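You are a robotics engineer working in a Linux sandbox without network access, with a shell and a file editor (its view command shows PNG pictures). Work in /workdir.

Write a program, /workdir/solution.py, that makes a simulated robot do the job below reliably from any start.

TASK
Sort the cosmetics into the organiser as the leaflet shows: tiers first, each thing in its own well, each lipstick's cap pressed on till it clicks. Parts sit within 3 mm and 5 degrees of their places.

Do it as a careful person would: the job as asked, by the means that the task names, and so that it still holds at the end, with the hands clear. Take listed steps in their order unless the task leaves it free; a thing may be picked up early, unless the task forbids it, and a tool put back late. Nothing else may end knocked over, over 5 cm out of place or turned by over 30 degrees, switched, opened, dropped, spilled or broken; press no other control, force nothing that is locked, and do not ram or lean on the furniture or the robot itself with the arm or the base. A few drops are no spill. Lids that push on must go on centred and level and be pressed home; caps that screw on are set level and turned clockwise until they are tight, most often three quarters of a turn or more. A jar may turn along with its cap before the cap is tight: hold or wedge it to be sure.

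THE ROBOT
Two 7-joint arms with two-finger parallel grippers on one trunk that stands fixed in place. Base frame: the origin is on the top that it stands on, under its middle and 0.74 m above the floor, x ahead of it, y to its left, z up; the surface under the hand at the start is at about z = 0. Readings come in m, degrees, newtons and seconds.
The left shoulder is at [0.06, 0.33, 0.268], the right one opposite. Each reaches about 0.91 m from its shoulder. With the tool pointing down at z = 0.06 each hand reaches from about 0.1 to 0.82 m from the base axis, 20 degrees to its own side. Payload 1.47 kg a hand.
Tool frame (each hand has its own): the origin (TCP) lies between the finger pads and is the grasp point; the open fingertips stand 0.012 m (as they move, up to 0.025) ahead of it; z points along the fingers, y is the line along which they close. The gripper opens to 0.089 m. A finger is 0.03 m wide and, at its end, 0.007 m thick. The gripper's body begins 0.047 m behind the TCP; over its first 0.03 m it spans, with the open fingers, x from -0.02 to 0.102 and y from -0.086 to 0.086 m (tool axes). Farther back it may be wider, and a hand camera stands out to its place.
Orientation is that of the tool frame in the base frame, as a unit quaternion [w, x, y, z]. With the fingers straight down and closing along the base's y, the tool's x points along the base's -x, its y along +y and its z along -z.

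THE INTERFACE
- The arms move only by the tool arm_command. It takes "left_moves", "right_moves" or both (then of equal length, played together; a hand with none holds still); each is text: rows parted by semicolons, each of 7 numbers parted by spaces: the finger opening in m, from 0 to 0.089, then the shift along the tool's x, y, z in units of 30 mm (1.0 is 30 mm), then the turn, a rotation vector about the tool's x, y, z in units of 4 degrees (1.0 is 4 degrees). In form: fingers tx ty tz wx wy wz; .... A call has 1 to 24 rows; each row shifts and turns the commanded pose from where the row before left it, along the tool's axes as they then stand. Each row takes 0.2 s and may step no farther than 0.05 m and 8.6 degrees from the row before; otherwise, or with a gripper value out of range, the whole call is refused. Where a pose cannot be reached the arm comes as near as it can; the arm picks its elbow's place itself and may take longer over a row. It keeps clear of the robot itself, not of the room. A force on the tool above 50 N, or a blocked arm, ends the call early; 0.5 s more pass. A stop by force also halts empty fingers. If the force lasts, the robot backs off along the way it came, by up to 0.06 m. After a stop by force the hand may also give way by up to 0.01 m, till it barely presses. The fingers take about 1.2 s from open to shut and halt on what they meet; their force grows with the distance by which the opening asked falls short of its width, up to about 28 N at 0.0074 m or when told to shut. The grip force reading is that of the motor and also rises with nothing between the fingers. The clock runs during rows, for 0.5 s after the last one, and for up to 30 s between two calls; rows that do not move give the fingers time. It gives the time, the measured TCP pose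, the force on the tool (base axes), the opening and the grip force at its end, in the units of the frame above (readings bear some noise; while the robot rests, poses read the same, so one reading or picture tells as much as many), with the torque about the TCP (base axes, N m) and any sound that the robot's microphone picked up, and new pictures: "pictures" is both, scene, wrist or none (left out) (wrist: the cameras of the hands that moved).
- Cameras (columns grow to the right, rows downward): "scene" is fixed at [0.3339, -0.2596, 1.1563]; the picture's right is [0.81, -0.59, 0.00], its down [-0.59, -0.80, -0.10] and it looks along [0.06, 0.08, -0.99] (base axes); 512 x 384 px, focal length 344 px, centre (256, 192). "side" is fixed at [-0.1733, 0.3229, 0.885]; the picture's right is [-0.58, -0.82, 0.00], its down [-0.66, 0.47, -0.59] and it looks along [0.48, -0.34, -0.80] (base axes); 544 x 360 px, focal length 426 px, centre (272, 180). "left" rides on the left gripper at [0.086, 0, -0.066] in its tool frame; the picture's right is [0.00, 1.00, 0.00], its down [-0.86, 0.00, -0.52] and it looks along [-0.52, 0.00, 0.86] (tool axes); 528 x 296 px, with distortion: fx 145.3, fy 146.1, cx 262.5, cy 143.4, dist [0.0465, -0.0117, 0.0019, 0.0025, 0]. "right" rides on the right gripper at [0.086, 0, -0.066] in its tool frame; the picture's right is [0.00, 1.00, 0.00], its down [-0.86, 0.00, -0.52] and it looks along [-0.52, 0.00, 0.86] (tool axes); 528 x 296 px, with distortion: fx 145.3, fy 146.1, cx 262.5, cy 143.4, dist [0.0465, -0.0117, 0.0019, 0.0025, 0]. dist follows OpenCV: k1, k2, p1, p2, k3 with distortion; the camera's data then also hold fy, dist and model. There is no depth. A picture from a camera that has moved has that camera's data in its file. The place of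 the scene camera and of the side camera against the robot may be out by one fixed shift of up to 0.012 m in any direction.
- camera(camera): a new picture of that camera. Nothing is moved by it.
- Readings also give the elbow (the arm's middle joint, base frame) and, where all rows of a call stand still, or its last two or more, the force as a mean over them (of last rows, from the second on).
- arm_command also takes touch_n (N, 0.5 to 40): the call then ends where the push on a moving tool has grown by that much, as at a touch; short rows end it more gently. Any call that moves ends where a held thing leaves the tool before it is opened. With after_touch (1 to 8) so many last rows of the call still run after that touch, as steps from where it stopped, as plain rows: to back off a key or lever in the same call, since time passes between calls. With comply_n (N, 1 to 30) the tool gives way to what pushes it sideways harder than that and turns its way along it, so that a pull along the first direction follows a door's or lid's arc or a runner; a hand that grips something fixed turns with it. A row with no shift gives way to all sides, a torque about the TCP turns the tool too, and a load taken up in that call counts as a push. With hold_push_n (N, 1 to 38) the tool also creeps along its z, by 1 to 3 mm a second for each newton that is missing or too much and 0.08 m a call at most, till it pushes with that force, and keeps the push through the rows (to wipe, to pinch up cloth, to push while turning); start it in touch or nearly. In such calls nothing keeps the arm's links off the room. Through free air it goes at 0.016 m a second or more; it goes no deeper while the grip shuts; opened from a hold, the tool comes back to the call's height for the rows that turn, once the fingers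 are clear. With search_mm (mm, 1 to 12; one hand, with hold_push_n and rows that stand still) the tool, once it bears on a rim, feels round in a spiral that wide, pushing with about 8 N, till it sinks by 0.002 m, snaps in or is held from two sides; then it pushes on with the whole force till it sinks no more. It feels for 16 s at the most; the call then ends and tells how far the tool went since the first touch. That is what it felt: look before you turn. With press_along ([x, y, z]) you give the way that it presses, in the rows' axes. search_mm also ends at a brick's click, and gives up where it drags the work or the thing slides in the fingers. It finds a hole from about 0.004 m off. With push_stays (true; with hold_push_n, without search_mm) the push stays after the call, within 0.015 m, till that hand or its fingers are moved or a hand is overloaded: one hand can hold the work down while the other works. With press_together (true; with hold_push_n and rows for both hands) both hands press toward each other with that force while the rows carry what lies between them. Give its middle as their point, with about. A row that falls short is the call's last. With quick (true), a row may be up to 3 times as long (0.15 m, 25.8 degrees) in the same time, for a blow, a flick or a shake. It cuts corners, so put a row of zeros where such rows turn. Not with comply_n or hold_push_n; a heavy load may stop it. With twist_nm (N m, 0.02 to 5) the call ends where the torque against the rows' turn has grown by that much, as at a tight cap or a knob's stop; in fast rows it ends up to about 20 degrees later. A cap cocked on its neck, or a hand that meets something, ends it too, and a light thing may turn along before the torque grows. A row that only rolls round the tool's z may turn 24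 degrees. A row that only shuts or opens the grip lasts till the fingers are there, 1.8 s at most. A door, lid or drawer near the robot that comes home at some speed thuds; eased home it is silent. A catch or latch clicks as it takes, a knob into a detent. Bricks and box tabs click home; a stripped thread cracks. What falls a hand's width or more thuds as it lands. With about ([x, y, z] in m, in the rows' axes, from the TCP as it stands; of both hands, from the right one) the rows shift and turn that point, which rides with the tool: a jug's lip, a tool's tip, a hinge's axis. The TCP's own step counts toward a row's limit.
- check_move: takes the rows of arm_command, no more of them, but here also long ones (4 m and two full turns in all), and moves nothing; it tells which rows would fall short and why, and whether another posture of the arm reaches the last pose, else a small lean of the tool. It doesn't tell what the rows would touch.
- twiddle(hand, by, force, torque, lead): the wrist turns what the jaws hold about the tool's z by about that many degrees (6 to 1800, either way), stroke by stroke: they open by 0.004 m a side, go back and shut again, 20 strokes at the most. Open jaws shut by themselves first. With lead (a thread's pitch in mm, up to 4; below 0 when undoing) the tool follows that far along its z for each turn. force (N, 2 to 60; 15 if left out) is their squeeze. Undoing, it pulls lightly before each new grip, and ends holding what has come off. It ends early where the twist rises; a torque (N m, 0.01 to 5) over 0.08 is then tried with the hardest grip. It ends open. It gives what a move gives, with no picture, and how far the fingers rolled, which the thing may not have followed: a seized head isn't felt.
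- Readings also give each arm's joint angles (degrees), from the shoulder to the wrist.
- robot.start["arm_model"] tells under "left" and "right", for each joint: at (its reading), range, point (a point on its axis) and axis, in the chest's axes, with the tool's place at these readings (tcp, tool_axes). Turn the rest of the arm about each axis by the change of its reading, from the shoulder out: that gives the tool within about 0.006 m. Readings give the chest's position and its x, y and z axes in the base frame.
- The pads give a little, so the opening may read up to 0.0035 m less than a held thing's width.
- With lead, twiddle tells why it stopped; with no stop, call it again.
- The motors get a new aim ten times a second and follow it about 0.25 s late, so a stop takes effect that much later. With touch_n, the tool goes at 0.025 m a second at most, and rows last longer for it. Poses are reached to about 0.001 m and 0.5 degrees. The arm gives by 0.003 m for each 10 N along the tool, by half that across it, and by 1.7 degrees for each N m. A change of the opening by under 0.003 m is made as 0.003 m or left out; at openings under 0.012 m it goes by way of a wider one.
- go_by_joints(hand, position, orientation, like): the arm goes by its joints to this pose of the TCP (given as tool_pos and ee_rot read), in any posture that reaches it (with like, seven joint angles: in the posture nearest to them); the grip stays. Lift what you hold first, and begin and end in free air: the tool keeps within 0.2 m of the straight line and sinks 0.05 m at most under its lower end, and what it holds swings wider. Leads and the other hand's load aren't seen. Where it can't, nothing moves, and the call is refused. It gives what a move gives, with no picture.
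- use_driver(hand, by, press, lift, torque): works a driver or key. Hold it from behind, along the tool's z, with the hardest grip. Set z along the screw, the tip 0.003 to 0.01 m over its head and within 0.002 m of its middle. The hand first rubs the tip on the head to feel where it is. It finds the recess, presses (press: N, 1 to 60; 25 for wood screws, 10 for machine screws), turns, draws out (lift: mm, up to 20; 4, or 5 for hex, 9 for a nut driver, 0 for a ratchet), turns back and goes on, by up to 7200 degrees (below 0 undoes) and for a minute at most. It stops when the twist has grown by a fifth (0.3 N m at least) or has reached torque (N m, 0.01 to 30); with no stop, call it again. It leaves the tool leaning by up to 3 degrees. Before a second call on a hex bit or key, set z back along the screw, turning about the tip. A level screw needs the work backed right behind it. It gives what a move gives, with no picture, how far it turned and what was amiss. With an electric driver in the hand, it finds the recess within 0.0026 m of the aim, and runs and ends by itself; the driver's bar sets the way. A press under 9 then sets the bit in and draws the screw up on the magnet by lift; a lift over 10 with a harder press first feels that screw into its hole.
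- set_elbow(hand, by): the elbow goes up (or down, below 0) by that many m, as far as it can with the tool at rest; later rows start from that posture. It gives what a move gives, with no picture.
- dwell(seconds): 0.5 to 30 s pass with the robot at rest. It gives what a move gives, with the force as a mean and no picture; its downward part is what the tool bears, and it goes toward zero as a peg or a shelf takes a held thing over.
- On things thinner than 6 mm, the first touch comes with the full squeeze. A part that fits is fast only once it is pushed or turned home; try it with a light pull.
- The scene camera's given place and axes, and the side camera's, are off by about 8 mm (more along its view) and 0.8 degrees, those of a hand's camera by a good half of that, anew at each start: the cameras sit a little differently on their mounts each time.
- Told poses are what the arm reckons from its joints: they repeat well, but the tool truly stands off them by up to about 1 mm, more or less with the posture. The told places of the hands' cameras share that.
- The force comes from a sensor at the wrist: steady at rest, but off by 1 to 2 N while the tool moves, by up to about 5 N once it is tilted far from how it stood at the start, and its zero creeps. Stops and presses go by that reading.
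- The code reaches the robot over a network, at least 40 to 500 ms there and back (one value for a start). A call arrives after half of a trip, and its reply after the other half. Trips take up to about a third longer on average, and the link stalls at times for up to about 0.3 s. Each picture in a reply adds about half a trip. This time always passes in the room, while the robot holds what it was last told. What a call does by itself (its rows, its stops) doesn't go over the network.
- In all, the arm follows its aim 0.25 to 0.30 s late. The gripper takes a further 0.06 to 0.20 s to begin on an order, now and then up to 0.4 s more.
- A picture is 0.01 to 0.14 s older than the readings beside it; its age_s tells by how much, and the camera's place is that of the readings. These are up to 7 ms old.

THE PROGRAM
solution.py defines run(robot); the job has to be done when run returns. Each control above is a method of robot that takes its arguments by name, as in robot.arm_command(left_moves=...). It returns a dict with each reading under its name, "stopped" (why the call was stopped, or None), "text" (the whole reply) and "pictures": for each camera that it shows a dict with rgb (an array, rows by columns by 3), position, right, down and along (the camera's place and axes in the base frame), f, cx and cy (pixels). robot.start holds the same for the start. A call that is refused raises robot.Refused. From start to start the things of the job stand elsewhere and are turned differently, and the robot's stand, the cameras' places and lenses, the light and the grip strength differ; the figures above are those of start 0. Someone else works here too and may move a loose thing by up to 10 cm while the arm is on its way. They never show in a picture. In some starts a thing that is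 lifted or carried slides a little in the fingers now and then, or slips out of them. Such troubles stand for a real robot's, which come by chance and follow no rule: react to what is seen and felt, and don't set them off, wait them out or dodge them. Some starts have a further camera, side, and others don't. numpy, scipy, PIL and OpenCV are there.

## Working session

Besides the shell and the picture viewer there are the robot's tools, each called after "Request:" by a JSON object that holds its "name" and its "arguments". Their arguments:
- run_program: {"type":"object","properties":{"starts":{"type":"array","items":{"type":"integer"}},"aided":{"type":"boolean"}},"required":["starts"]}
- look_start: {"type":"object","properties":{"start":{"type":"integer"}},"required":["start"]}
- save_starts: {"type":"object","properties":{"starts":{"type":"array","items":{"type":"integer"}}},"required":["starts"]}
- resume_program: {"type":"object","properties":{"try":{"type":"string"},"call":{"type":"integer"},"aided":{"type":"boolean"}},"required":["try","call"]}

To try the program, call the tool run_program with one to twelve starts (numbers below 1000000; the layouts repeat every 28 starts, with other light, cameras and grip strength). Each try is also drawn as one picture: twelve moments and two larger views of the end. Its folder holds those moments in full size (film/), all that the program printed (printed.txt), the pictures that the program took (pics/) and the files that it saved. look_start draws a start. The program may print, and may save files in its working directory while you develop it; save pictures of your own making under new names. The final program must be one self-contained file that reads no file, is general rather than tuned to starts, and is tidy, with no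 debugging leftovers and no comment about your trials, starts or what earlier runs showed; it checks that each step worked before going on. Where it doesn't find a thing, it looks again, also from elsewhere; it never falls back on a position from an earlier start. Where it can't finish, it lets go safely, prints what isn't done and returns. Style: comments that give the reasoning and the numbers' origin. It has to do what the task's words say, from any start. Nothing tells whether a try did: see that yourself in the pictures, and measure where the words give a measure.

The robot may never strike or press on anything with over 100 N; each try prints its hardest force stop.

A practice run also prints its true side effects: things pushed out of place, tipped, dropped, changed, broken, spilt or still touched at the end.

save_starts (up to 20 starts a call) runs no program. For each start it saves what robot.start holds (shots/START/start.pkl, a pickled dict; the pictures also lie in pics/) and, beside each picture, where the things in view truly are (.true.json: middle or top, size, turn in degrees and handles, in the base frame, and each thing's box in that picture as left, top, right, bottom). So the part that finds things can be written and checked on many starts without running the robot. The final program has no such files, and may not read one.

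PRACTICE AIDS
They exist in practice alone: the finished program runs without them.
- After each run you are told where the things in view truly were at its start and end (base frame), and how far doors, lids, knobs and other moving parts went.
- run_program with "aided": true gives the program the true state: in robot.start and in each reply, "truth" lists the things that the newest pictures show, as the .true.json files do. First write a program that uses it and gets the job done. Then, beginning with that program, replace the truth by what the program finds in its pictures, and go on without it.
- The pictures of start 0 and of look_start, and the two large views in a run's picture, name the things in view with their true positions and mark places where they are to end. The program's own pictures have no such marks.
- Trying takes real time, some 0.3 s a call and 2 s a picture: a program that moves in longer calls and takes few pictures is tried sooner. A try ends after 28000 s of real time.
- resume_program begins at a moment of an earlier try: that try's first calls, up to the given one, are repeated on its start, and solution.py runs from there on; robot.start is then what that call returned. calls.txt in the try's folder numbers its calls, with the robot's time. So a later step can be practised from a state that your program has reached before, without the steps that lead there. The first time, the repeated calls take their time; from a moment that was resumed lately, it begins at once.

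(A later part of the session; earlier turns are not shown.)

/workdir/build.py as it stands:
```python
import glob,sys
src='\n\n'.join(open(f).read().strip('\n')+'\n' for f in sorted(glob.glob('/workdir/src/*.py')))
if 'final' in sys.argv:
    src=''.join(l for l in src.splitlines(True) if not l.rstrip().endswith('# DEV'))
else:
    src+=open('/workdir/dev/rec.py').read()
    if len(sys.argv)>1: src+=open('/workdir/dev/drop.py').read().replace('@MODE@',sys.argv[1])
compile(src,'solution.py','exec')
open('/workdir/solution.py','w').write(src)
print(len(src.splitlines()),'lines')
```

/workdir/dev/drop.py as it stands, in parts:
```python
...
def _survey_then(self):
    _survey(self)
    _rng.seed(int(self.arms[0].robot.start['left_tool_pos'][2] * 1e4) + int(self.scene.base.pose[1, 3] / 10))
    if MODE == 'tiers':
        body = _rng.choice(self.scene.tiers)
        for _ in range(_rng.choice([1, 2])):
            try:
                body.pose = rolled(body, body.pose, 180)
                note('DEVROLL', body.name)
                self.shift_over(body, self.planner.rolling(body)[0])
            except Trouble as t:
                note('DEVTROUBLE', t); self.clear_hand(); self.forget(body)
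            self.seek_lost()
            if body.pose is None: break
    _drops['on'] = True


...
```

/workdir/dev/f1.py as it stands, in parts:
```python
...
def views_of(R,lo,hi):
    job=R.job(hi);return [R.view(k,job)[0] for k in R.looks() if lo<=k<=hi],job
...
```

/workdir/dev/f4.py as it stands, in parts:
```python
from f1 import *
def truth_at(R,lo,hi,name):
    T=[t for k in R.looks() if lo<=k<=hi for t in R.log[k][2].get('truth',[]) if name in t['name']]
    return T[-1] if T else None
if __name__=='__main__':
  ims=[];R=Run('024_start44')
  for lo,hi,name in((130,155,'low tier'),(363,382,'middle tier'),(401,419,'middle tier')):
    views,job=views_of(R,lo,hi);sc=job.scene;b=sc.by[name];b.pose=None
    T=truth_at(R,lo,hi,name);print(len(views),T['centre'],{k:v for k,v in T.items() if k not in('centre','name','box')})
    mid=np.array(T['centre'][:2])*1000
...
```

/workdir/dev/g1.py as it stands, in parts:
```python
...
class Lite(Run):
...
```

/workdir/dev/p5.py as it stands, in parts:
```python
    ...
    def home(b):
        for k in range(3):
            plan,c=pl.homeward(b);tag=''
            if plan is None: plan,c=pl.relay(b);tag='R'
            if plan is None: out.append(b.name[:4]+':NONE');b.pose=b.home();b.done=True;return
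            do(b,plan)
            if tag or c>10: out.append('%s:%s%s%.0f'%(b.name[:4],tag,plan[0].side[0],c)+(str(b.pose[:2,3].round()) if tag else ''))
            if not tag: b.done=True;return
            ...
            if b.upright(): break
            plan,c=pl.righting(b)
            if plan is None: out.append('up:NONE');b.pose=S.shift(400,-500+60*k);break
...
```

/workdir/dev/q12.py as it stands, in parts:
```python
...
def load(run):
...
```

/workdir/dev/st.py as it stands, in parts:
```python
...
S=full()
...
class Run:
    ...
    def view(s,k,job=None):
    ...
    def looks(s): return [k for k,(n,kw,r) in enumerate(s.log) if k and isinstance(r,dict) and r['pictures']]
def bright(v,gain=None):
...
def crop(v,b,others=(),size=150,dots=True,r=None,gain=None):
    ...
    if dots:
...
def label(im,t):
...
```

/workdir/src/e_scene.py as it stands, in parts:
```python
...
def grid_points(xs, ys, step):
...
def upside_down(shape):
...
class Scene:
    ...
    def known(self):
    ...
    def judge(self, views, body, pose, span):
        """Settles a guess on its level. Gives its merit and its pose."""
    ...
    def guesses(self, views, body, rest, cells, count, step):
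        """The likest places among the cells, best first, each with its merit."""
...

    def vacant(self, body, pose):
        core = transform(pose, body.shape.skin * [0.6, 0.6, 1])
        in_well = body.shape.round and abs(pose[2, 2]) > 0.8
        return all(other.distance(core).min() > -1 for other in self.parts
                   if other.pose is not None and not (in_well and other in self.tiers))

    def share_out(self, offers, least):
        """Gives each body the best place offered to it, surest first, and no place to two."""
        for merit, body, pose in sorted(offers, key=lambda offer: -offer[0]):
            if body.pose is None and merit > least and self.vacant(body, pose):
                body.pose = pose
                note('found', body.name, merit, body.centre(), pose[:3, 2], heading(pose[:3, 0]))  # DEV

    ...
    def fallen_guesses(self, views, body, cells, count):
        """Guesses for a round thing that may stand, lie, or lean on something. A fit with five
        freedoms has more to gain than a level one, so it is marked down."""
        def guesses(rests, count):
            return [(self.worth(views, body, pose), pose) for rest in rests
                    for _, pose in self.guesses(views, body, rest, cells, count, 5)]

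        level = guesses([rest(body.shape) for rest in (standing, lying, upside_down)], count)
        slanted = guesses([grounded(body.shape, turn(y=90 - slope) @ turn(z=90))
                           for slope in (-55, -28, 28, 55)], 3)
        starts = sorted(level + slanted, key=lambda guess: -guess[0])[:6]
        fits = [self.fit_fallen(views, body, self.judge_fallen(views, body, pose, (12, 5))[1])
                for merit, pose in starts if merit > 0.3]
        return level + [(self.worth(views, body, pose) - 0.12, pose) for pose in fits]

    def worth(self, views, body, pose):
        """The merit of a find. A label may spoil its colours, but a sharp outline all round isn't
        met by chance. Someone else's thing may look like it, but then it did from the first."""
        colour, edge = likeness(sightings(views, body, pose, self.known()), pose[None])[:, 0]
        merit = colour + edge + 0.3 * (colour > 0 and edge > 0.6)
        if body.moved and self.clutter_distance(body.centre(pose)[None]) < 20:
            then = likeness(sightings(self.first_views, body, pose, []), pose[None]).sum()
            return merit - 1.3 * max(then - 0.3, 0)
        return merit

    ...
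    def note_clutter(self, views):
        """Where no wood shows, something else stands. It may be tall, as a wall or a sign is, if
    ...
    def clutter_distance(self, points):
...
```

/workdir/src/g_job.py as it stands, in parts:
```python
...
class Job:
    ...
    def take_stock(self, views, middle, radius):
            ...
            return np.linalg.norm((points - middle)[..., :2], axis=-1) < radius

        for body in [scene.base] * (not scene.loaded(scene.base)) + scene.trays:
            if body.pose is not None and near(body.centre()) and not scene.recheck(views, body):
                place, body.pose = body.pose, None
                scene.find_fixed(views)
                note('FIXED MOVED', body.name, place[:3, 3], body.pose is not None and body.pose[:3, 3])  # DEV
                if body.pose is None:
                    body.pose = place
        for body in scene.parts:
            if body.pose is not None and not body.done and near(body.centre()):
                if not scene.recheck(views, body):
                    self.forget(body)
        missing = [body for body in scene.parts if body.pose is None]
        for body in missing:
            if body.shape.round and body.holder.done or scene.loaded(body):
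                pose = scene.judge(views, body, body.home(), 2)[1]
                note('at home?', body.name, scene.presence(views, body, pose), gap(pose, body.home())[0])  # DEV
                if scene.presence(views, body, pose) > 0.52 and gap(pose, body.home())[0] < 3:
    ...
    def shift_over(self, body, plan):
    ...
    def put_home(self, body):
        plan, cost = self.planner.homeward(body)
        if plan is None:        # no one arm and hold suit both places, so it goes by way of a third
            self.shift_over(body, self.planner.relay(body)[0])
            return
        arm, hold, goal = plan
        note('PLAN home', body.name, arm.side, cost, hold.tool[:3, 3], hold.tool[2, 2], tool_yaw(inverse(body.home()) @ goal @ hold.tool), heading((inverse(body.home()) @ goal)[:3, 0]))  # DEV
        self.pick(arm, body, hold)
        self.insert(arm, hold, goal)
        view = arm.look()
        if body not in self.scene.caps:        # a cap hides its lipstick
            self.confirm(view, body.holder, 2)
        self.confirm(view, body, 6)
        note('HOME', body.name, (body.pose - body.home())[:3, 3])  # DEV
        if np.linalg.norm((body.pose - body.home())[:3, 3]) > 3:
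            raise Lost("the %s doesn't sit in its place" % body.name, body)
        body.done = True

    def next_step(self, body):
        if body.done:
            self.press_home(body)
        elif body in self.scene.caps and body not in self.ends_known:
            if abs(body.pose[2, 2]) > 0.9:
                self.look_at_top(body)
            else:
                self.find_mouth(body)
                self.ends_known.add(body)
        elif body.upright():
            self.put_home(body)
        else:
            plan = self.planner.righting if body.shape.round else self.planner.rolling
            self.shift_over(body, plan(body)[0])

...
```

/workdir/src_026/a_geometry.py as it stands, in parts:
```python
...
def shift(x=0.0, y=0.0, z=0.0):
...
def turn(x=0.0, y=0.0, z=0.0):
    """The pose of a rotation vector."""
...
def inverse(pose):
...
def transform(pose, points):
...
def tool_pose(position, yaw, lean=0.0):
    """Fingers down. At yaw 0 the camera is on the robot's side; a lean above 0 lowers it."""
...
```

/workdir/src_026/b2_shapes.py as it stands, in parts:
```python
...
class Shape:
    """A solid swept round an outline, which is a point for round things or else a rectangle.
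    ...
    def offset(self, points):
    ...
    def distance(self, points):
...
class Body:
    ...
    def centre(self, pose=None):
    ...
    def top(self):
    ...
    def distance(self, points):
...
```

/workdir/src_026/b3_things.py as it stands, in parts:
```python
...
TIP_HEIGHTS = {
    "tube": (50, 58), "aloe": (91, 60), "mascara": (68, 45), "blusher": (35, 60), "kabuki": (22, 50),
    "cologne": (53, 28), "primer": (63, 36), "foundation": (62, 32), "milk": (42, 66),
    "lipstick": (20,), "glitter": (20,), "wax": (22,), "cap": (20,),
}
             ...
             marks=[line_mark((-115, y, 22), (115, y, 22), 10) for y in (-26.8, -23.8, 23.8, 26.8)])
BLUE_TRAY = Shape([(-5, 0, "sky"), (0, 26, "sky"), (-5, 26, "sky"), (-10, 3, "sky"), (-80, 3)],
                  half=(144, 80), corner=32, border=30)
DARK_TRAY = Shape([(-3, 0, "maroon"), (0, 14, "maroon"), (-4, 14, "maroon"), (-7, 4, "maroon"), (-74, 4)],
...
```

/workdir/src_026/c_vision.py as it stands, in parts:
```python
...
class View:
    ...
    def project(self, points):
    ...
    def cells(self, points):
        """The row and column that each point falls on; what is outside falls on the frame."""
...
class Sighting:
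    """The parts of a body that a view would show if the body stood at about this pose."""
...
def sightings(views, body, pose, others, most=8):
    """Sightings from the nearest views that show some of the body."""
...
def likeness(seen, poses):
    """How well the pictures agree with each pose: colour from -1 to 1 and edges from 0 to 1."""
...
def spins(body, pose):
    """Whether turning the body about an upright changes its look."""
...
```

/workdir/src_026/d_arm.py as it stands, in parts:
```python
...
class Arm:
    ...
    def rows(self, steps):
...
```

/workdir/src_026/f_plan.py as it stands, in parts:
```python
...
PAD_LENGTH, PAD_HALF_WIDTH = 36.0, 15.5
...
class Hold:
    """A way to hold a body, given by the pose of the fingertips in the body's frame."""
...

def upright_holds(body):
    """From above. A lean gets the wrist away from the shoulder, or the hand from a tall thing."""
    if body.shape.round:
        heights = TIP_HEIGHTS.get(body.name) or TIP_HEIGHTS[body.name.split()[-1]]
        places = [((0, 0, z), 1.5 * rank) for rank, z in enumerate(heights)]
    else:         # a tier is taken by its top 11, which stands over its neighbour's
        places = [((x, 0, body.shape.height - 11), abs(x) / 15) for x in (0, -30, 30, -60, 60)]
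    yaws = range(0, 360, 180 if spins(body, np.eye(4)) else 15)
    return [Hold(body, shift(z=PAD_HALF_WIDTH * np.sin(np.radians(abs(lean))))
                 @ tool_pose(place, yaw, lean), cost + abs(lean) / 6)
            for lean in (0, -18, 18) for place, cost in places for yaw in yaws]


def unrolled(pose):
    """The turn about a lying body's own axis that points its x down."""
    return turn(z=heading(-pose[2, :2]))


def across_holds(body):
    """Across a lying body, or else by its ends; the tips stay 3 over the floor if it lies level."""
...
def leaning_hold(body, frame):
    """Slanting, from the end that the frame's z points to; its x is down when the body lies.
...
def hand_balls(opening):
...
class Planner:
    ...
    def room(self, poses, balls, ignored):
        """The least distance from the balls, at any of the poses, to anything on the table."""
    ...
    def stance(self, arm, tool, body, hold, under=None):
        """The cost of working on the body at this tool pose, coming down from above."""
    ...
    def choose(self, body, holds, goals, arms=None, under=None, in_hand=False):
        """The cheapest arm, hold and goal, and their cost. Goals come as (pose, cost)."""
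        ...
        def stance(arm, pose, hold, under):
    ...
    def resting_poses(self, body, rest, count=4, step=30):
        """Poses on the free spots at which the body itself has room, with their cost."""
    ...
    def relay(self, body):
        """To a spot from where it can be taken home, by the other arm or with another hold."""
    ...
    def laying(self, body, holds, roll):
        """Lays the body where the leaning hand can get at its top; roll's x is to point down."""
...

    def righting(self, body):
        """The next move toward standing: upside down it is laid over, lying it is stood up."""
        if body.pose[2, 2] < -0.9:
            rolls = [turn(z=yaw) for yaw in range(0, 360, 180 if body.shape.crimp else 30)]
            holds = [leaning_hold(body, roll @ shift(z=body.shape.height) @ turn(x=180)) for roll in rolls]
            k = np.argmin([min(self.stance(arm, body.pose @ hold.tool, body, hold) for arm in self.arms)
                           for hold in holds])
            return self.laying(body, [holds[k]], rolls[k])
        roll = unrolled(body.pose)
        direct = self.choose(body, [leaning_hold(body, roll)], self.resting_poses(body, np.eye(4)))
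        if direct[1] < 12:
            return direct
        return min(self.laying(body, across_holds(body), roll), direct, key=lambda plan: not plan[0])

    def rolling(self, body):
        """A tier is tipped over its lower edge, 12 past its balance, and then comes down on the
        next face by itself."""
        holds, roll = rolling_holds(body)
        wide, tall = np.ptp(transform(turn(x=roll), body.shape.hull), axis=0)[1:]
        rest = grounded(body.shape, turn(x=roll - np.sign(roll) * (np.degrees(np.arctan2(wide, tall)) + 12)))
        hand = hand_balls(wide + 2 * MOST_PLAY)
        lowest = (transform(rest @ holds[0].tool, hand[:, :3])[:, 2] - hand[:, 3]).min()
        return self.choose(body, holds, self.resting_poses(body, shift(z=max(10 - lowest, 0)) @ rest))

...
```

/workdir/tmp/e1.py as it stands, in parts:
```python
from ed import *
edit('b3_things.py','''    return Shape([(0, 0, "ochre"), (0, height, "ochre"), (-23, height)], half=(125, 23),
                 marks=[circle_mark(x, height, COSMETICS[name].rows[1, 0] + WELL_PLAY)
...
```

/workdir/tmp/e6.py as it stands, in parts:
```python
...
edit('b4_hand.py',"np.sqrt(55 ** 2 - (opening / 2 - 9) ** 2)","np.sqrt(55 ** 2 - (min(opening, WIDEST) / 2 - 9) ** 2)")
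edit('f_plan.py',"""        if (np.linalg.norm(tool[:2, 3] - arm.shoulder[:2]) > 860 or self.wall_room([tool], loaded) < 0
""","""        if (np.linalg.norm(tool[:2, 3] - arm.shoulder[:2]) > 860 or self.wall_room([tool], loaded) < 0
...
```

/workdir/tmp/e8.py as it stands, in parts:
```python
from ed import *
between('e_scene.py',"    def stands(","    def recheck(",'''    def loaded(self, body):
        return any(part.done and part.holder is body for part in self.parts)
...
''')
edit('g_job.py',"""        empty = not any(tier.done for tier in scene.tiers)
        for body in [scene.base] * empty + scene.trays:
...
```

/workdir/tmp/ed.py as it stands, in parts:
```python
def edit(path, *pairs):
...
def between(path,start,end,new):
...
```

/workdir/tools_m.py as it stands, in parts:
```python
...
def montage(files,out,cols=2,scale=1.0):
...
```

View /workdir/tmp/a.png

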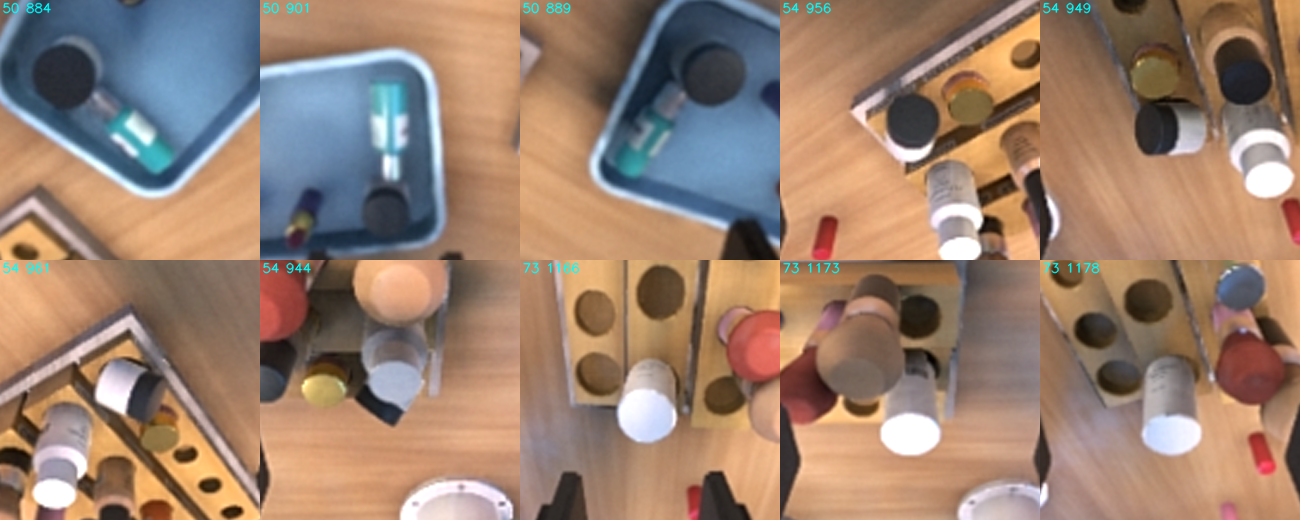

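```bash
cd /workdir/dev; cat > h4.py <<'E'
from st import *
R=Run('027_start50');ims=[]
for k in (884,889,901):
    v,job=R.view(k,R.job(902));sc=job.scene;b=sc.by['cologne'];t=sc.by['blue tray']
    c=v.project(b.centre()[None]);u=c[0][0];r=80*145/c[1][0];size=430;s=size/2/r
    M=np.array([[s,0,size/2-u[0]*s],[0,s,size/2-u[1]*s]]);im=cv2.warpAffine(bright(v),M,(size,size),flags=cv2.INTER_CUBIC)
    for o,col in ((t,(0,255,0)),(b,(0,0,255))):
        for q in v.project(S.transform(o.pose,S.Sighting(v,o,o.pose,sc.known()).points))[0]@M[:,:2].T+M[:,2]: cv2.circle(im,(int(q[0]),int(q[1])),2,col,-1)
    ims.append(im)
montage(ims,'../tmp/a.png',3)
for k in (903,904,941,942,979,980): r=R.log[k][2];print(k,r['right_ft_torque'],r['right_ft_force'])
print(R.log[904][2]['text'][:600])
E
OMP_NUM_THREADS=1 python3 h4.py
```

```text
903 [-0.02, -0.09, -0.01] [-0.8, 0.1, -1.0]
904 [-0.04, -0.07, -0.03] [-1.0, -0.7, 0.7]
941 [-0.05, -0.09, -0.01] [-0.7, 0.3, -0.1]
942 [-0.03, -0.05, -0.02] [-0.7, -0.5, 0.7]
979 [-0.01, -0.03, 0.0] [-0.7, 0.0, -0.8]
980 [-0.09, 0.05, 0.0] [-0.5, -0.3, 0.7]
clock: 1769.8
left_tool_pos: [0.1999, 0.7799, 0.3502]
left_ee_rot: [0.002, 0.764, 0.645, 0.001]
left_ft_force: [-0.2, -0.3, 0.4]
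left_ft_torque: [0.07, -0.02, -0.03]
left_gripper_width: 0.0288
left_grasp_force: 0.0
left_joint angles: [-147.8, 43.3, 107.5, 95.4, -41.0, 97.8, 39.1]
left_elbow: [-0.0741, 0.473, 0.492]
right_tool_pos: [0.2473, -0.03, 0.0457]
right_ee_rot: [0.002, 0.998, 0.071, -0.001]
right_ft_force: [-1.0, -0.7, 0.7]
right_ft_torque: [-0.04, -0.07, -0.03]
right_gripper_width: 0.0344
right_grasp_force: 0.2
right_joint angles: [56.5, -0.1, 1.5, 152.6, -0.1, 27.7, 50.0]
right_elbow:
```

View /workdir/tmp/a.png

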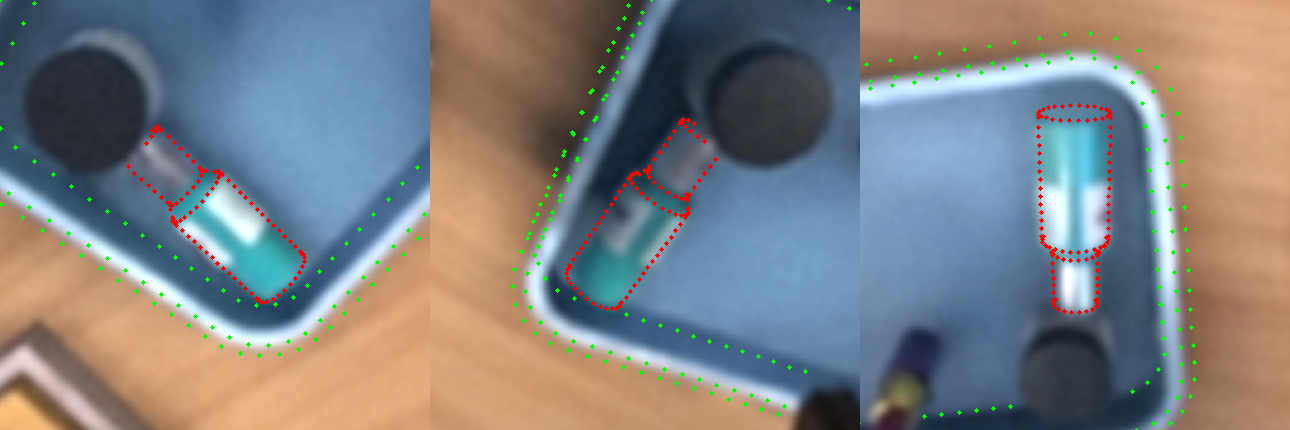

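```bash
cd /workdir/dev; cat > h5.py <<'E'
from st import *
ims=[]
for run in sys.argv[1:]:
  R=Run(run);job=R.job(100);sc=job.scene
  vs=[R.view(k,job)[0] for k in R.looks()[:20]]
  for name in ('blue tray','dark tray'):
    t=sc.by[name];v=min([v for v in vs if v.clear[v.cells(S.transform(t.pose,t.shape.hull))].mean()>.85] or vs,key=lambda v:np.linalg.norm(v.eye-t.centre()))
    # orthophoto at the rim's height
    z=t.shape.height;xs,ys=np.meshgrid(np.arange(-165,165,.75),np.arange(-100,100,.75));P=S.transform(t.pose,np.stack([xs,ys,0*xs+z],-1))
    im=cv2.remap(bright(v),v.project(P)[0].astype(np.float32),None,cv2.INTER_CUBIC)
    off=t.shape.offset(np.stack([xs,ys,0*xs],-1).reshape(-1,3)).reshape(xs.shape);im[(abs(off)<.4)]=(0,255,0)
    ims.append(label(im,run))
montage(ims,'../tmp/a.png',3)
E
OMP_NUM_THREADS=1 python3 h5.py 027_start50 026_start52 026_start53 026_start55 026_start71 026_start72
```

```text
Traceback (most recent call last):
  File "/workdir/dev/h5.py", line 7, in <module>
    t=sc.by[name];v=min([v for v in vs if v.clear[v.cells(S.transform(t.pose,t.shape.hull))].mean()>.85] or vs,key=lambda v:np.linalg.norm(v.eye-t.centre()))
                                                          ~~~~~~~~~~~^^^^^^^^^^^^^^^^^^^^^
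  File "/workdir/src/a_geometry.py", line 45, in transform
    return points @ pose[:3, :3].T + pose[:3, 3]
                    ~~~~^^^^^^^^
TypeError: 'NoneType' object is not subscriptable
```

View /workdir/tmp/a.png

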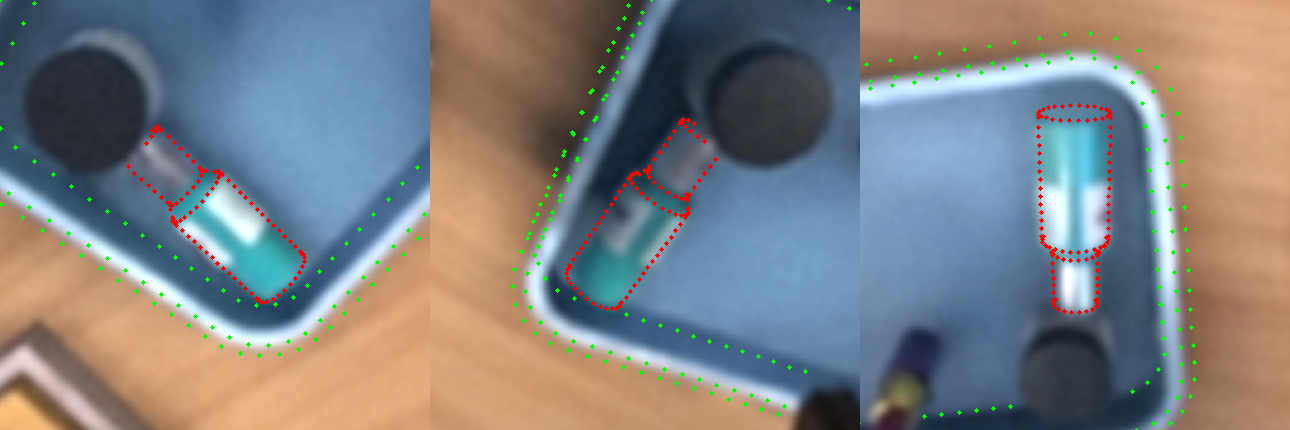

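```bash
cd /workdir/dev; sed -i 's/R.job(100)/R.job(200)/' h5.py; OMP_NUM_THREADS=1 python3 h5.py 027_start50 026_start52 026_start53 026_start55 026_start71 026_start72
```

```text
(no output)
```

View /workdir/tmp/a.png

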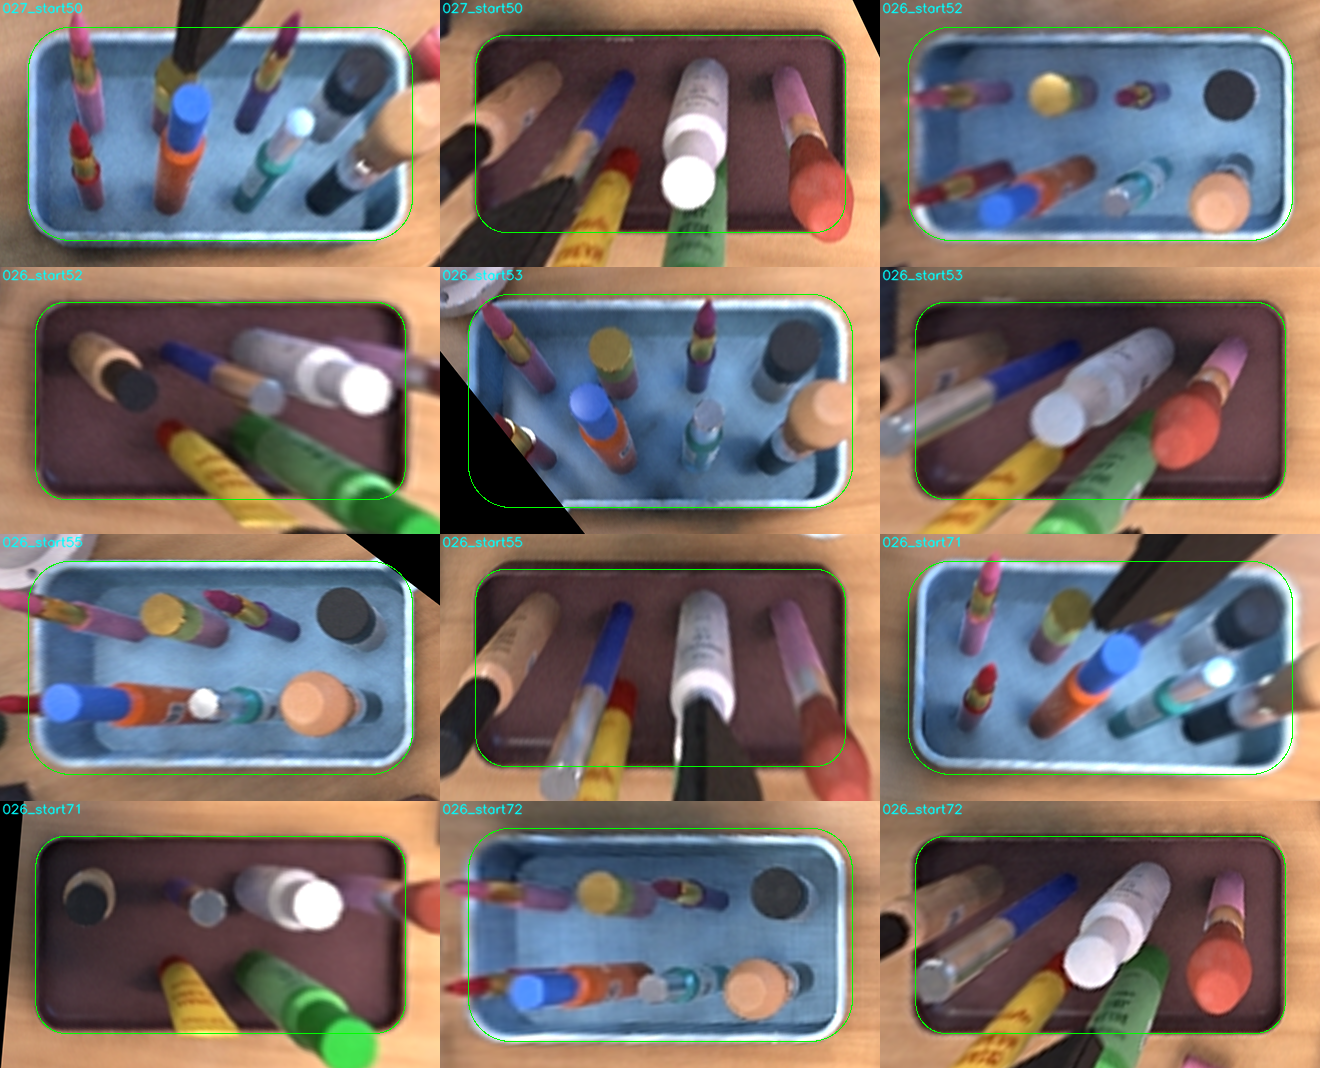

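```bash
cd /workdir/dev; sed -n 1,118p ../src/b2_shapes.py; cat > h6.py <<'E'
from st import *
D=[]
for run in '027_start50 026_start52 026_start53 026_start55 026_start71 026_start72'.split():
  R=Run(run);job=R.job(200);sc=job.scene
  vs=[R.view(k,job)[0] for k in R.looks()[:20]];t=sc.by['blue tray'];D.append((sc,sorted(vs,key=lambda v:np.linalg.norm(v.eye-t.centre()))[:8],t,t.pose));del R
def rate(p):
    a,b,c,h,w,f,g=p;sh=S.Shape([(-f,0,'sky'),(0,h,'sky'),(-w,h,'sky'),(-g,3,'sky'),(-b,3)],half=(a,b),corner=c,border=30);out=[]
    for sc,vs,t,pose in D:
        t.shape=sh;t.pose=sc.judge(vs,t,pose,4)[1];out.append(S.likeness(S.sightings(vs,t,t.pose,sc.known()),t.pose[None])[1,0])
    return np.mean(out)
p=np.array([141.5,77.5,28,26,5,5,10.]);print(rate([144,80,32,26,5,5,10]));best=rate(p);print(best,flush=True)
for step in (2,1,.5):
    for i in range(7):
        for s in (1,-1):
            while True:
                q=p.copy();q[i]+=s*step*(2 if i==2 else 1);r=rate(q) if q.min()>0 else 0
                if r>best: p,best=q,r
                else: break
    print(p,best,flush=True)
E
OMP_NUM_THREADS=1 timeout 570 python3 h6.py
```

```text
# ---------------------------------------------------------------------------------------------
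# Shapes
# ---------------------------------------------------------------------------------------------

class Shape:
    """A solid swept round an outline, which is a point for round things or else a rectangle.

    The profile goes up the outside and over the top. Its rows are (offset from the outline,
    height, colour from there to the next row). With a crimp, the outline is drawn out along x
    toward the top, as on a tube. Marks are further edges, each a pair of points and tangents.
    A border is a band so wide round the top's outline that must not have the top's colour.
    """

    CELL, APRON = 0.5, 40.0     # the grid of the distance table, and how far it reaches out

    def __init__(self, profile, half=(0, 0), corner=0, crimp=0, marks=(), border=0):
        self.half, self.corner, self.crimp = np.array(half, float), corner, crimp
        self.rows = np.array([row[:2] for row in profile], float)
        self.paints = [row[2] for row in profile[:-1]]
        self.height = self.rows[:, 1].max()
        self.radius = self.rows[:, 0].max()
        self.round = not self.half.any()
        self.reach = np.hypot(np.linalg.norm(self.half) + self.radius + crimp, self.height / 2)
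        self.spacing = 3.0 if self.round else 8.0
        self._make_skin(border)
        self._make_edges(marks)
        self._make_table()

    def _half_at(self, z):
        drawn = np.interp(z, [self.rows[-3, 1], self.height], [0, self.crimp]) if self.crimp else 0
        return self.half[0] + drawn, self.half[1]

    def ring(self, offset, z, count=None, spacing=None):
        """Evenly spaced points round the solid, and their level normals."""
        corner = max(self.corner + offset, 0.01)
        angles = np.radians(np.add.outer([0, 90, 180, 270], np.linspace(0, 90, 19))).ravel()
        normals = np.c_[np.cos(angles), np.sin(angles)]
        signs = np.repeat([[1, 1], [-1, 1], [-1, -1], [1, -1]], 19, axis=0)
        loop = np.c_[signs * (np.add(self._half_at(z), offset) - corner) + corner * normals, normals]
        loop = np.r_[loop, loop[:1]]
        along = np.r_[0, np.cumsum(np.linalg.norm(np.diff(loop[:, :2], axis=0), axis=1))]
        count = count or max(3, round(along[-1] / spacing))
        stops = (np.arange(count) + 0.5) / count * along[-1]
        x, y, nx, ny = (np.interp(stops, along, column) for column in loop.T)
        return np.c_[x, y, np.full(count, z)], unit(np.c_[nx, ny, np.zeros(count)])

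    def _make_skin(self, border):
        """Points spread over the surface, each with its normal, its area and its paint."""
        spacing = 4.5 if self.round else self.half.min() / 3.5
        skin, bands = [], list(zip(self.rows, self.rows[1:], self.paints))
        if border:
            bands.append((np.array([border, self.height]), np.array([1, self.height]),
                          "not " + self.paints[-1]))
        for start, end, paint in bands:
            length, (out, up) = np.linalg.norm(end - start), unit(end - start)
            count = max(1, round(length / spacing))
            for offset, z in start + np.outer((np.arange(count) + 0.5) / count, end - start):
                points, level = self.ring(offset, z, spacing=spacing)
                area = np.linalg.norm(points[1] - points[0]) * length / count
                skin.append(np.c_[points, level * up + [0, 0, -out],
                                  np.tile([area, PAINT_INDEX[paint]], (len(points), 1))])
        skin = np.vstack(skin)
        self.skin, self.normals = skin[:, :3], skin[:, 3:6]
        self.areas, self.skin_paints = skin[:, 6], skin[:, 7].astype(int)

    def _make_edges(self, marks):
        """Rings where the paint changes or the profile bends, and the marks."""
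        edges, ways = list(marks), unit(np.diff(self.rows, axis=0))
        for k in range(len(self.rows) - 1):
            if self.rows[k, 0] + self.half.min() > 0 and (
                    k == 0 or self.paints[k] != self.paints[k - 1] or ways[k] @ ways[k - 1] < 0.8):
                points, level = self.ring(*self.rows[k], spacing=self.spacing)
                edges.append((points, np.cross([0, 0, 1], level)))
        self.edge_points, self.edge_tangents = (np.vstack(part) for part in zip(*edges))
        rings = np.array([self.ring(*row, count=48)[0] for row in self.rows])
        self.hull = rings[:, ::2].reshape(-1, 3)
        tall = (np.diff(self.rows[:, 1]) > 2.5) & self.round
        self.walls = rings[:-1][tall], rings[1:][tall]

    def _make_table(self):
        """The signed distance from the surface, over offset and height."""
        self.origin = np.array([-self.half.min(), -self.APRON])
        size = ((np.array([self.radius, self.height]) + self.APRON - self.origin) / self.CELL)
        inside = np.zeros(size[::-1].astype(int), np.uint8)
        outline = np.r_[[[self.origin[0], self.rows[0, 1]]], self.rows]
        cv2.fillPoly(inside, [np.round((outline - self.origin) / self.CELL).astype(np.int32)], 1)
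        self.table = self.CELL * (cv2.distanceTransform(1 - inside, cv2.DIST_L2, 5)
                                  - cv2.distanceTransform(inside, cv2.DIST_L2, 5) + inside)

    def offset(self, points):
        half_x, half_y = self._half_at(points[..., 2])
        x, y = abs(points[..., 0]) - half_x + self.corner, abs(points[..., 1]) - half_y + self.corner
        return (np.hypot(np.maximum(x, 0), np.maximum(y, 0))
                + np.minimum(np.maximum(x, y), 0) - self.corner)

    def distance(self, points):
        cells = (np.stack([self.offset(points), points[..., 2]], -1) - self.origin) / self.CELL
        kept = np.clip(np.round(cells), 0, np.subtract(self.table.shape[::-1], 1)).astype(int)
        beyond = np.maximum(abs(cells - kept).max(-1) - 0.5, 0)
        return self.table[kept[..., 1], kept[..., 0]] + self.CELL * beyond

    def edges(self, eye):
        """Edge points and tangents as seen from the eye: the fixed ones and the walls' outline."""
        lower, upper = self.walls
        across = np.roll(lower + upper, -1, axis=1) - np.roll(lower + upper, 1, axis=1)
        facing = (np.cross(across, upper - lower) * (eye - lower)).sum(-1)
        following = np.roll(facing, -1, axis=1)
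        points, tangents = [self.edge_points], [self.edge_tangents]
        for wall, k in zip(*np.nonzero(facing * following < 0)):
            part = facing[wall, k] / (facing[wall, k] - following[wall, k])
            line = line_mark(*((1 - part) * ring[wall, k] + part * ring[wall, (k + 1) % 48]
                               for ring in (lower, upper)), spacing=self.spacing)
            points.append(line[0])
            tangents.append(line[1])
        return np.vstack(points), np.vstack(tangents)


def line_mark(start, end, spacing):
0.7809123460527297
0.8779288587409307
[141.5  77.5  28.   26.    7.    7.   10. ] 0.8935145355881536
[141.5  78.5  28.   26.    7.    7.   10. ] 0.8999204386305787
[141.5  78.5  29.   26.    7.    7.   10. ] 0.9009576093679036
```

```bash
cd /workdir/tmp; python3 - <<'E'
from ed import *
edit('b3_things.py','''BLUE_TRAY = Shape([(-5, 0, "sky"), (0, 26, "sky"), (-5, 26, "sky"), (-10, 3, "sky"), (-80, 3)],
                  half=(144, 80), corner=32, border=30)''','''BLUE_TRAY = Shape([(-7, 0, "sky"), (0, 26, "sky"), (-6.5, 26, "sky"), (-11, 3, "sky"), (-78.5, 3)],
                  half=(141.5, 78.5), corner=29, border=30)''')
edit('e_scene.py','''        level = guesses([rest(body.shape) for rest in (standing, lying, upside_down)], count)
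''','''        level = guesses([rest(body.shape) for rest in (standing, lying, upside_down)], count)
        # Where both ends have one colour, only the edges tell which is which.
        for merit, pose in sorted(level, key=lambda guess: -guess[0])[:2]:
            middle = shift(*body.centre(pose))
            pose = self.judge(views, body, middle @ turn(z=180) @ inverse(middle) @ pose, 14)[1]
            level.append((self.worth(views, body, pose), pose))
''')
E
cd ..; python3 build.py; cd dev; cat > g5.py <<'E'
from f4 import *
RR={};ims=[]
for run,lo,hi,name,tn,mid in [('027_start54',937,980,'wax','wax',(276,-257)),('027_start54',981,1088,'wax','wax',(680,-451)),('027_start73',1040,1066,'milk','milk',(437,-70))]:
    R=RR.get(run) or RR.setdefault(run,Run(run));views,job=views_of(R,lo,hi);sc=job.scene;b=sc.by[name];b.pose=None;b.moved=True
    j0=R.job(110);sc.first_views=[R.view(k,job)[0] for k in R.looks()[:20]];j0.scene.note_clutter(sc.first_views);sc.clutter,sc.patch_room=j0.scene.clutter,j0.scene.patch_room
    cells=S.grid_points(*sc.REACHED,5.0);cells=cells[np.linalg.norm(cells[:,:2]-mid,axis=1)<180]
    t=time.time();g=sorted(sc.fallen_guesses(views,b,cells,4),key=lambda g:-g[0]);T=truth_at(R,lo,hi,tn)
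    print(name,len(views),T and (T['centre'],T['tilt']))
    for m,p in g[:4]:
        seen=S.sightings(views,b,p,sc.known())
        print('   %.2f'%m,b.centre(p).round(0),p[:3,2].round(2),S.likeness(seen,p[None])[:,0].round(2),len(seen),sc.vacant(b,p),sc.clutter_distance(b.centre(p)[None]).round(),S.likeness(S.sightings(sc.first_views,b,p,[]),p[None])[:,0].round(2),flush=True)
    b.pose=g[0][1];ims+=[crop(v,b,sc.known(),210) for v in sorted(views,key=lambda v:np.linalg.norm(v.eye-b.centre()))[:4]]
montage(ims,'../tmp/a.png',6)
E
OMP_NUM_THREADS=1 python3 g5.py
```

```text
2378 lines
wax 5 ([0.272, -0.254, 0.048], 60)
   1.12 [ 272. -254.   45.] [-0.67  0.58  0.46] [0.13 0.81] 5 False [428.] [-0.73  0.24]
   0.41 [ 271. -256.   54.] [-0.62  0.79  0.  ] [-0.09  0.51] 5 True [428.] [-0.75  0.19]
   0.21 [ 260. -246.   55.] [0. 0. 1.] [-0.2   0.41] 5 True [441.] [-0.8   0.19]
   0.19 [ 271. -255.   54.] [ 0.6 -0.8  0. ] [-0.3  0.5] 5 True [428.] [-0.71  0.22]
wax 20 ([0.272, -0.254, 0.048], 60)
   0.99 [ 709. -451.   18.] [0.37 0.93 0.  ] [0.51 0.48] 2 True [5.] [-0.39  0.23]
   0.92 [ 695. -456.   18.] [ 0.99 -0.17  0.  ] [0.47 0.44] 2 True [12.] [-0.37  0.26]
   0.92 [ 710. -452.   18.] [-0.32 -0.95  0.  ] [0.42 0.5 ] 2 True [4.] [-0.41  0.23]
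   0.83 [ 701. -456.   15.] [ 1.   -0.1   0.01] [0.48 0.47] 2 True [7.] [-0.38  0.21]
milk 5 ([0.461, -0.094, 0.018], 90)
   1.88 [462. -94.  18.] [0.99 0.12 0.  ] [0.85 0.73] 4 True [223.] [-0.97  0.11]
   1.76 [462. -94.  19.] [ 0.99  0.14 -0.01] [0.86 0.73] 4 True [223.] [-0.97  0.11]
   1.31 [460. -94.  18.] [-1.   -0.03  0.  ] [0.75 0.55] 4 True [225.] [-0.97  0.13]
   1.26 [460. -94.  16.] [-0.98 -0.12  0.17] [0.78 0.6 ] 4 True [225.] [-0.98  0.13]
```

View /workdir/tmp/a.png

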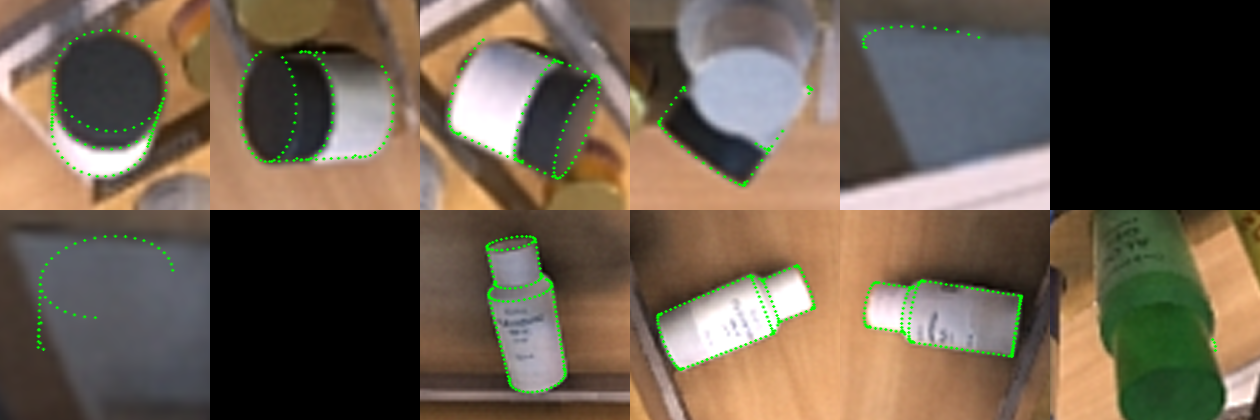

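```bash
cd /workdir/tmp; python3 - <<'E'
from ed import *
between('e_scene.py',"    def vacant(","    def share_out(",'''    def vacant(self, body, pose):
        """Whether the place is free of other parts. A round thing may reach down into a well."""
        core = transform(pose, body.shape.skin * [0.6, 0.6, 1])
        return all(other.distance(body.centre(pose)) > -3 if body.shape.round and other in self.tiers
                   else other.distance(core).min() > -1 for other in self.parts if other.pose is not None)

''')
edit('e_scene.py',"then = likeness(sightings(self.first_views, body, pose, []), pose[None]).sum()","""screens = [self.leaflet] * (self.leaflet.pose is not None)
            then = likeness(sightings(self.first_views, body, pose, screens), pose[None]).sum()""")
E
cd ..; python3 build.py; cd dev; sed -i 's/^    b.pose=g\[0\]\[1\];ims/    b.pose=g[0][1];pickle.dump(b.pose,open("..\/tmp\/p_%d.pkl"%lo,"wb"));ims/' g5.py; OMP_NUM_THREADS=1 python3 g5.py | cut -c1-100 | head -9; cat > g6.py <<'E'
from g1 import *
def why(job,b,holds):
    P=job.planner;sc=job.scene;rows=[]
    for h in holds:
        t=b.pose@h.tool;balls=S.hand_balls(h.span+5)
        per={o.name:P.room([S.shift(z=z)@t for z in (4,25,50,80,120)],balls,[x for x in sc.known() if x is not o]) for o in sc.known() if o is not b}
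        w=min(per,key=per.get);rows.append((per[w],w,[round(P.stance(a,t,b,h),1) for a in job.arms],t[:3,2].round(2),round(h.span)))
    for r in sorted(rows,key=lambda r:-r[0])[:4]: print('   %.1f'%r[0],*r[1:])
job=Lite('027_start54').job(980);b=job.scene.by['wax'];b.pose=pickle.load(open('../tmp/p_937.pkl','rb'))
p,c=job.planner.righting(b);print('wax',c,p and p[2][2,2]);why(job,b,S.across_holds(b)+[S.leaning_hold(b,S.unrolled(b.pose))]);why(job,b,S.upright_holds(b))
job=Lite('027_start73').job(1195);b=job.scene.by['milk'];print(b.pose[:3,2:].T)
p,c=job.planner.righting(b);print('milk',c);why(job,b,[S.leaning_hold(b,S.turn(z=y)@S.shift(z=b.shape.height)@S.turn(x=180)) for y in range(0,360,30)])
E
OMP_NUM_THREADS=1 python3 g6.py
```

```text
2379 lines
wax 5 ([0.272, -0.254, 0.048], 60)
   1.12 [ 272. -254.   45.] [-0.67  0.58  0.46] [0.13 0.81] 5 True [428.] [-0.73  0.24]
   0.41 [ 271. -256.   54.] [-0.62  0.79  0.  ] [-0.09  0.51] 5 True [428.] [-0.75  0.19]
   0.21 [ 260. -246.   55.] [0. 0. 1.] [-0.2   0.41] 5 True [441.] [-0.8   0.19]
   0.19 [ 271. -255.   54.] [ 0.6 -0.8  0. ] [-0.3  0.5] 5 True [428.] [-0.71  0.22]
wax 20 ([0.272, -0.254, 0.048], 60)
   0.55 [ 706. -463.   18.] [ 0.84 -0.55  0.  ] [0.35 0.2 ] 2 True [8.] [-0.41  0.22]
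   0.54 [ 694. -457.   18.] [-0.99  0.13  0.  ] [0.51 0.49] 2 True [13.] [-0.42  0.27]
   0.53 [ 709. -451.   18.] [0.37 0.93 0.  ] [0.51 0.48] 2 True [5.] [-0.39  0.23]
wax inf None
   0.9 glitter [inf, inf] [-0.03  0.03 -1.  ] 37
   0.9 glitter [inf, inf] [-0.03  0.03 -1.  ] 37
   -0.7 glitter [inf, inf] [ 0.23 -0.19 -0.95] 37
   -2.6 glitter [inf, inf] [ 0.35 -0.3  -0.89] 37
   2.0 glitter [inf, np.float64(13.6)] [ 0.66 -0.35 -0.67] 37
   2.0 glitter [inf, np.float64(13.6)] [ 0.66 -0.35 -0.67] 37
   1.9 low tier [inf, inf] [ 0.71 -0.31 -0.63] 37
   1.9 low tier [inf, inf] [ 0.71 -0.31 -0.63] 37
[[   0.      0.     -1.  ]
 [ 324.59 -204.14  114.95]]
milk inf
   -3.1 middle tier [inf, inf] [ 0.58  0.   -0.82] 36
   -3.1 middle tier [inf, inf] [ 0.5  -0.29 -0.82] 36
   -3.1 middle tier [inf, inf] [ 0.29 -0.5  -0.82] 36
   -3.1 middle tier [inf, inf] [ 0.    0.57 -0.82] 36
```

```bash
cd /workdir/tmp; python3 - <<'E'
from ed import *
between('f_plan.py',"def upright_holds(","def unrolled(",'''def upright_holds(body, leans=(0, -18, 18)):
    """From above. A lean gets the wrist away from the shoulder, or the hand from a tall thing."""
    shape, frame = body.shape, np.eye(4)
    if not shape.round:         # a tier is taken by its top 11, which stands over its neighbour's
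        places = [((x, 0, shape.height - 11), abs(x) / 15) for x in (0, -30, 30, -60, 60)]
    elif body.pose[2, 2] < 0:
        places, frame = [((0, 0, shape.height - 20), 0)], upside_down(shape)
    else:
        heights = TIP_HEIGHTS.get(body.name) or TIP_HEIGHTS[body.name.split()[-1]]
        places = [((0, 0, z), 1.5 * rank) for rank, z in enumerate(heights)]
    yaws = range(0, 360, 180 if spins(body, np.eye(4)) else 15)
    return [Hold(body, frame @ shift(z=PAD_HALF_WIDTH * np.sin(np.radians(abs(lean))))
                 @ tool_pose(place, yaw, lean), cost + abs(lean) / 6)
            for lean in leans for place, cost in places for yaw in yaws]


''')
between('f_plan.py',"    def righting(","    def rolling(",'''    def righting(self, body):
        """The next move toward standing: upside down it is laid over, lying it is stood up. What
        sticks in a well, or leans where the fingers can't get low, is lifted out by its top."""
        shape, up = body.shape, body.pose[2, 2]
        if up < -0.9:
            rolls = [turn(z=yaw) for yaw in range(0, 360, 180 if shape.crimp else 30)]
            holds = [leaning_hold(body, roll @ upside_down(shape)) for roll in rolls]
            k = np.argmin([min(self.stance(arm, body.pose @ hold.tool, body, hold) for arm in self.arms)
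                           for hold in holds])
            plan = self.laying(body, [holds[k]], rolls[k])[0]
        else:
            roll = unrolled(body.pose)
            plan, cost = self.choose(body, [leaning_hold(body, roll)], self.resting_poses(body, np.eye(4)))
            if cost > 12:
                plan = self.laying(body, across_holds(body), roll)[0] or plan
        if plan is None and abs(up) > 0.3:
            goals = self.resting_poses(body, (standing if up > 0 else upside_down)(shape), 2, 60)
            plan = self.choose(body, upright_holds(body, (0, -20, 20, -45, 45)), goals)[0]
        return plan

''')
edit('f_plan.py',"return self.choose(body, holds, self.resting_poses(body, shift(z=max(10 - lowest, 0)) @ rest))","return self.choose(body, holds, self.resting_poses(body, shift(z=max(10 - lowest, 0)) @ rest))[0]",
"""        body.pose = place
        return self.choose(body, upright_holds(body), goals)
""","""        body.pose = place
        return self.choose(body, upright_holds(body), goals)[0]
""")
edit('g_job.py',"self.planner.relay(body)[0])","self.planner.relay(body))","self.shift_over(body, plan(body)[0])","self.shift_over(body, plan(body))")
E
cd ..; sed -i 's/self.planner.rolling(body)\[0\]/self.planner.rolling(body)/' dev/drop.py; python3 build.py; cd dev; sed -i 's/plan,c=pl.relay(b);tag/plan,c=pl.relay(b),0;tag/; s/plan,c=pl.righting(b)/plan,c=pl.righting(b),0/' p5.py; cat > g6.py <<'E'
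from g1 import *
job=Lite('027_start54').job(980);b=job.scene.by['wax'];b.pose=pickle.load(open('../tmp/p_937.pkl','rb'))
t=time.time();p=job.planner.righting(b);print('wax',p and ((b.pose@p[1].tool)[:3,2:].T,p[2][:3,2:].T),time.time()-t)
job=Lite('027_start73').job(1195);b=job.scene.by['milk']
t=time.time();p=job.planner.righting(b);print('milk',p and ((b.pose@p[1].tool)[:3,2:].T,p[2][:3,2:].T),time.time()-t)
E
OMP_NUM_THREADS=1 python3 g6.py; ls ../runs/027_start73/film | tail -4
```

```text
2388 lines
wax (array([[   0.71,   -0.28,   -0.64],
       [ 249.53, -243.01,   64.42]]), array([[  0.,   0.,   1.],
       [380., 390.,   0.]])) 2.7645909786224365
milk (array([[   0.  ,    0.  ,   -1.  ],
       [ 324.58, -204.15,  119.31]]), array([[   0.,    0.,   -1.],
       [ 410., -570.,   84.]])) 2.7654097080230713
08_1789s.png
09_2515s.png
10_2936s.png
11_3399s.png
```

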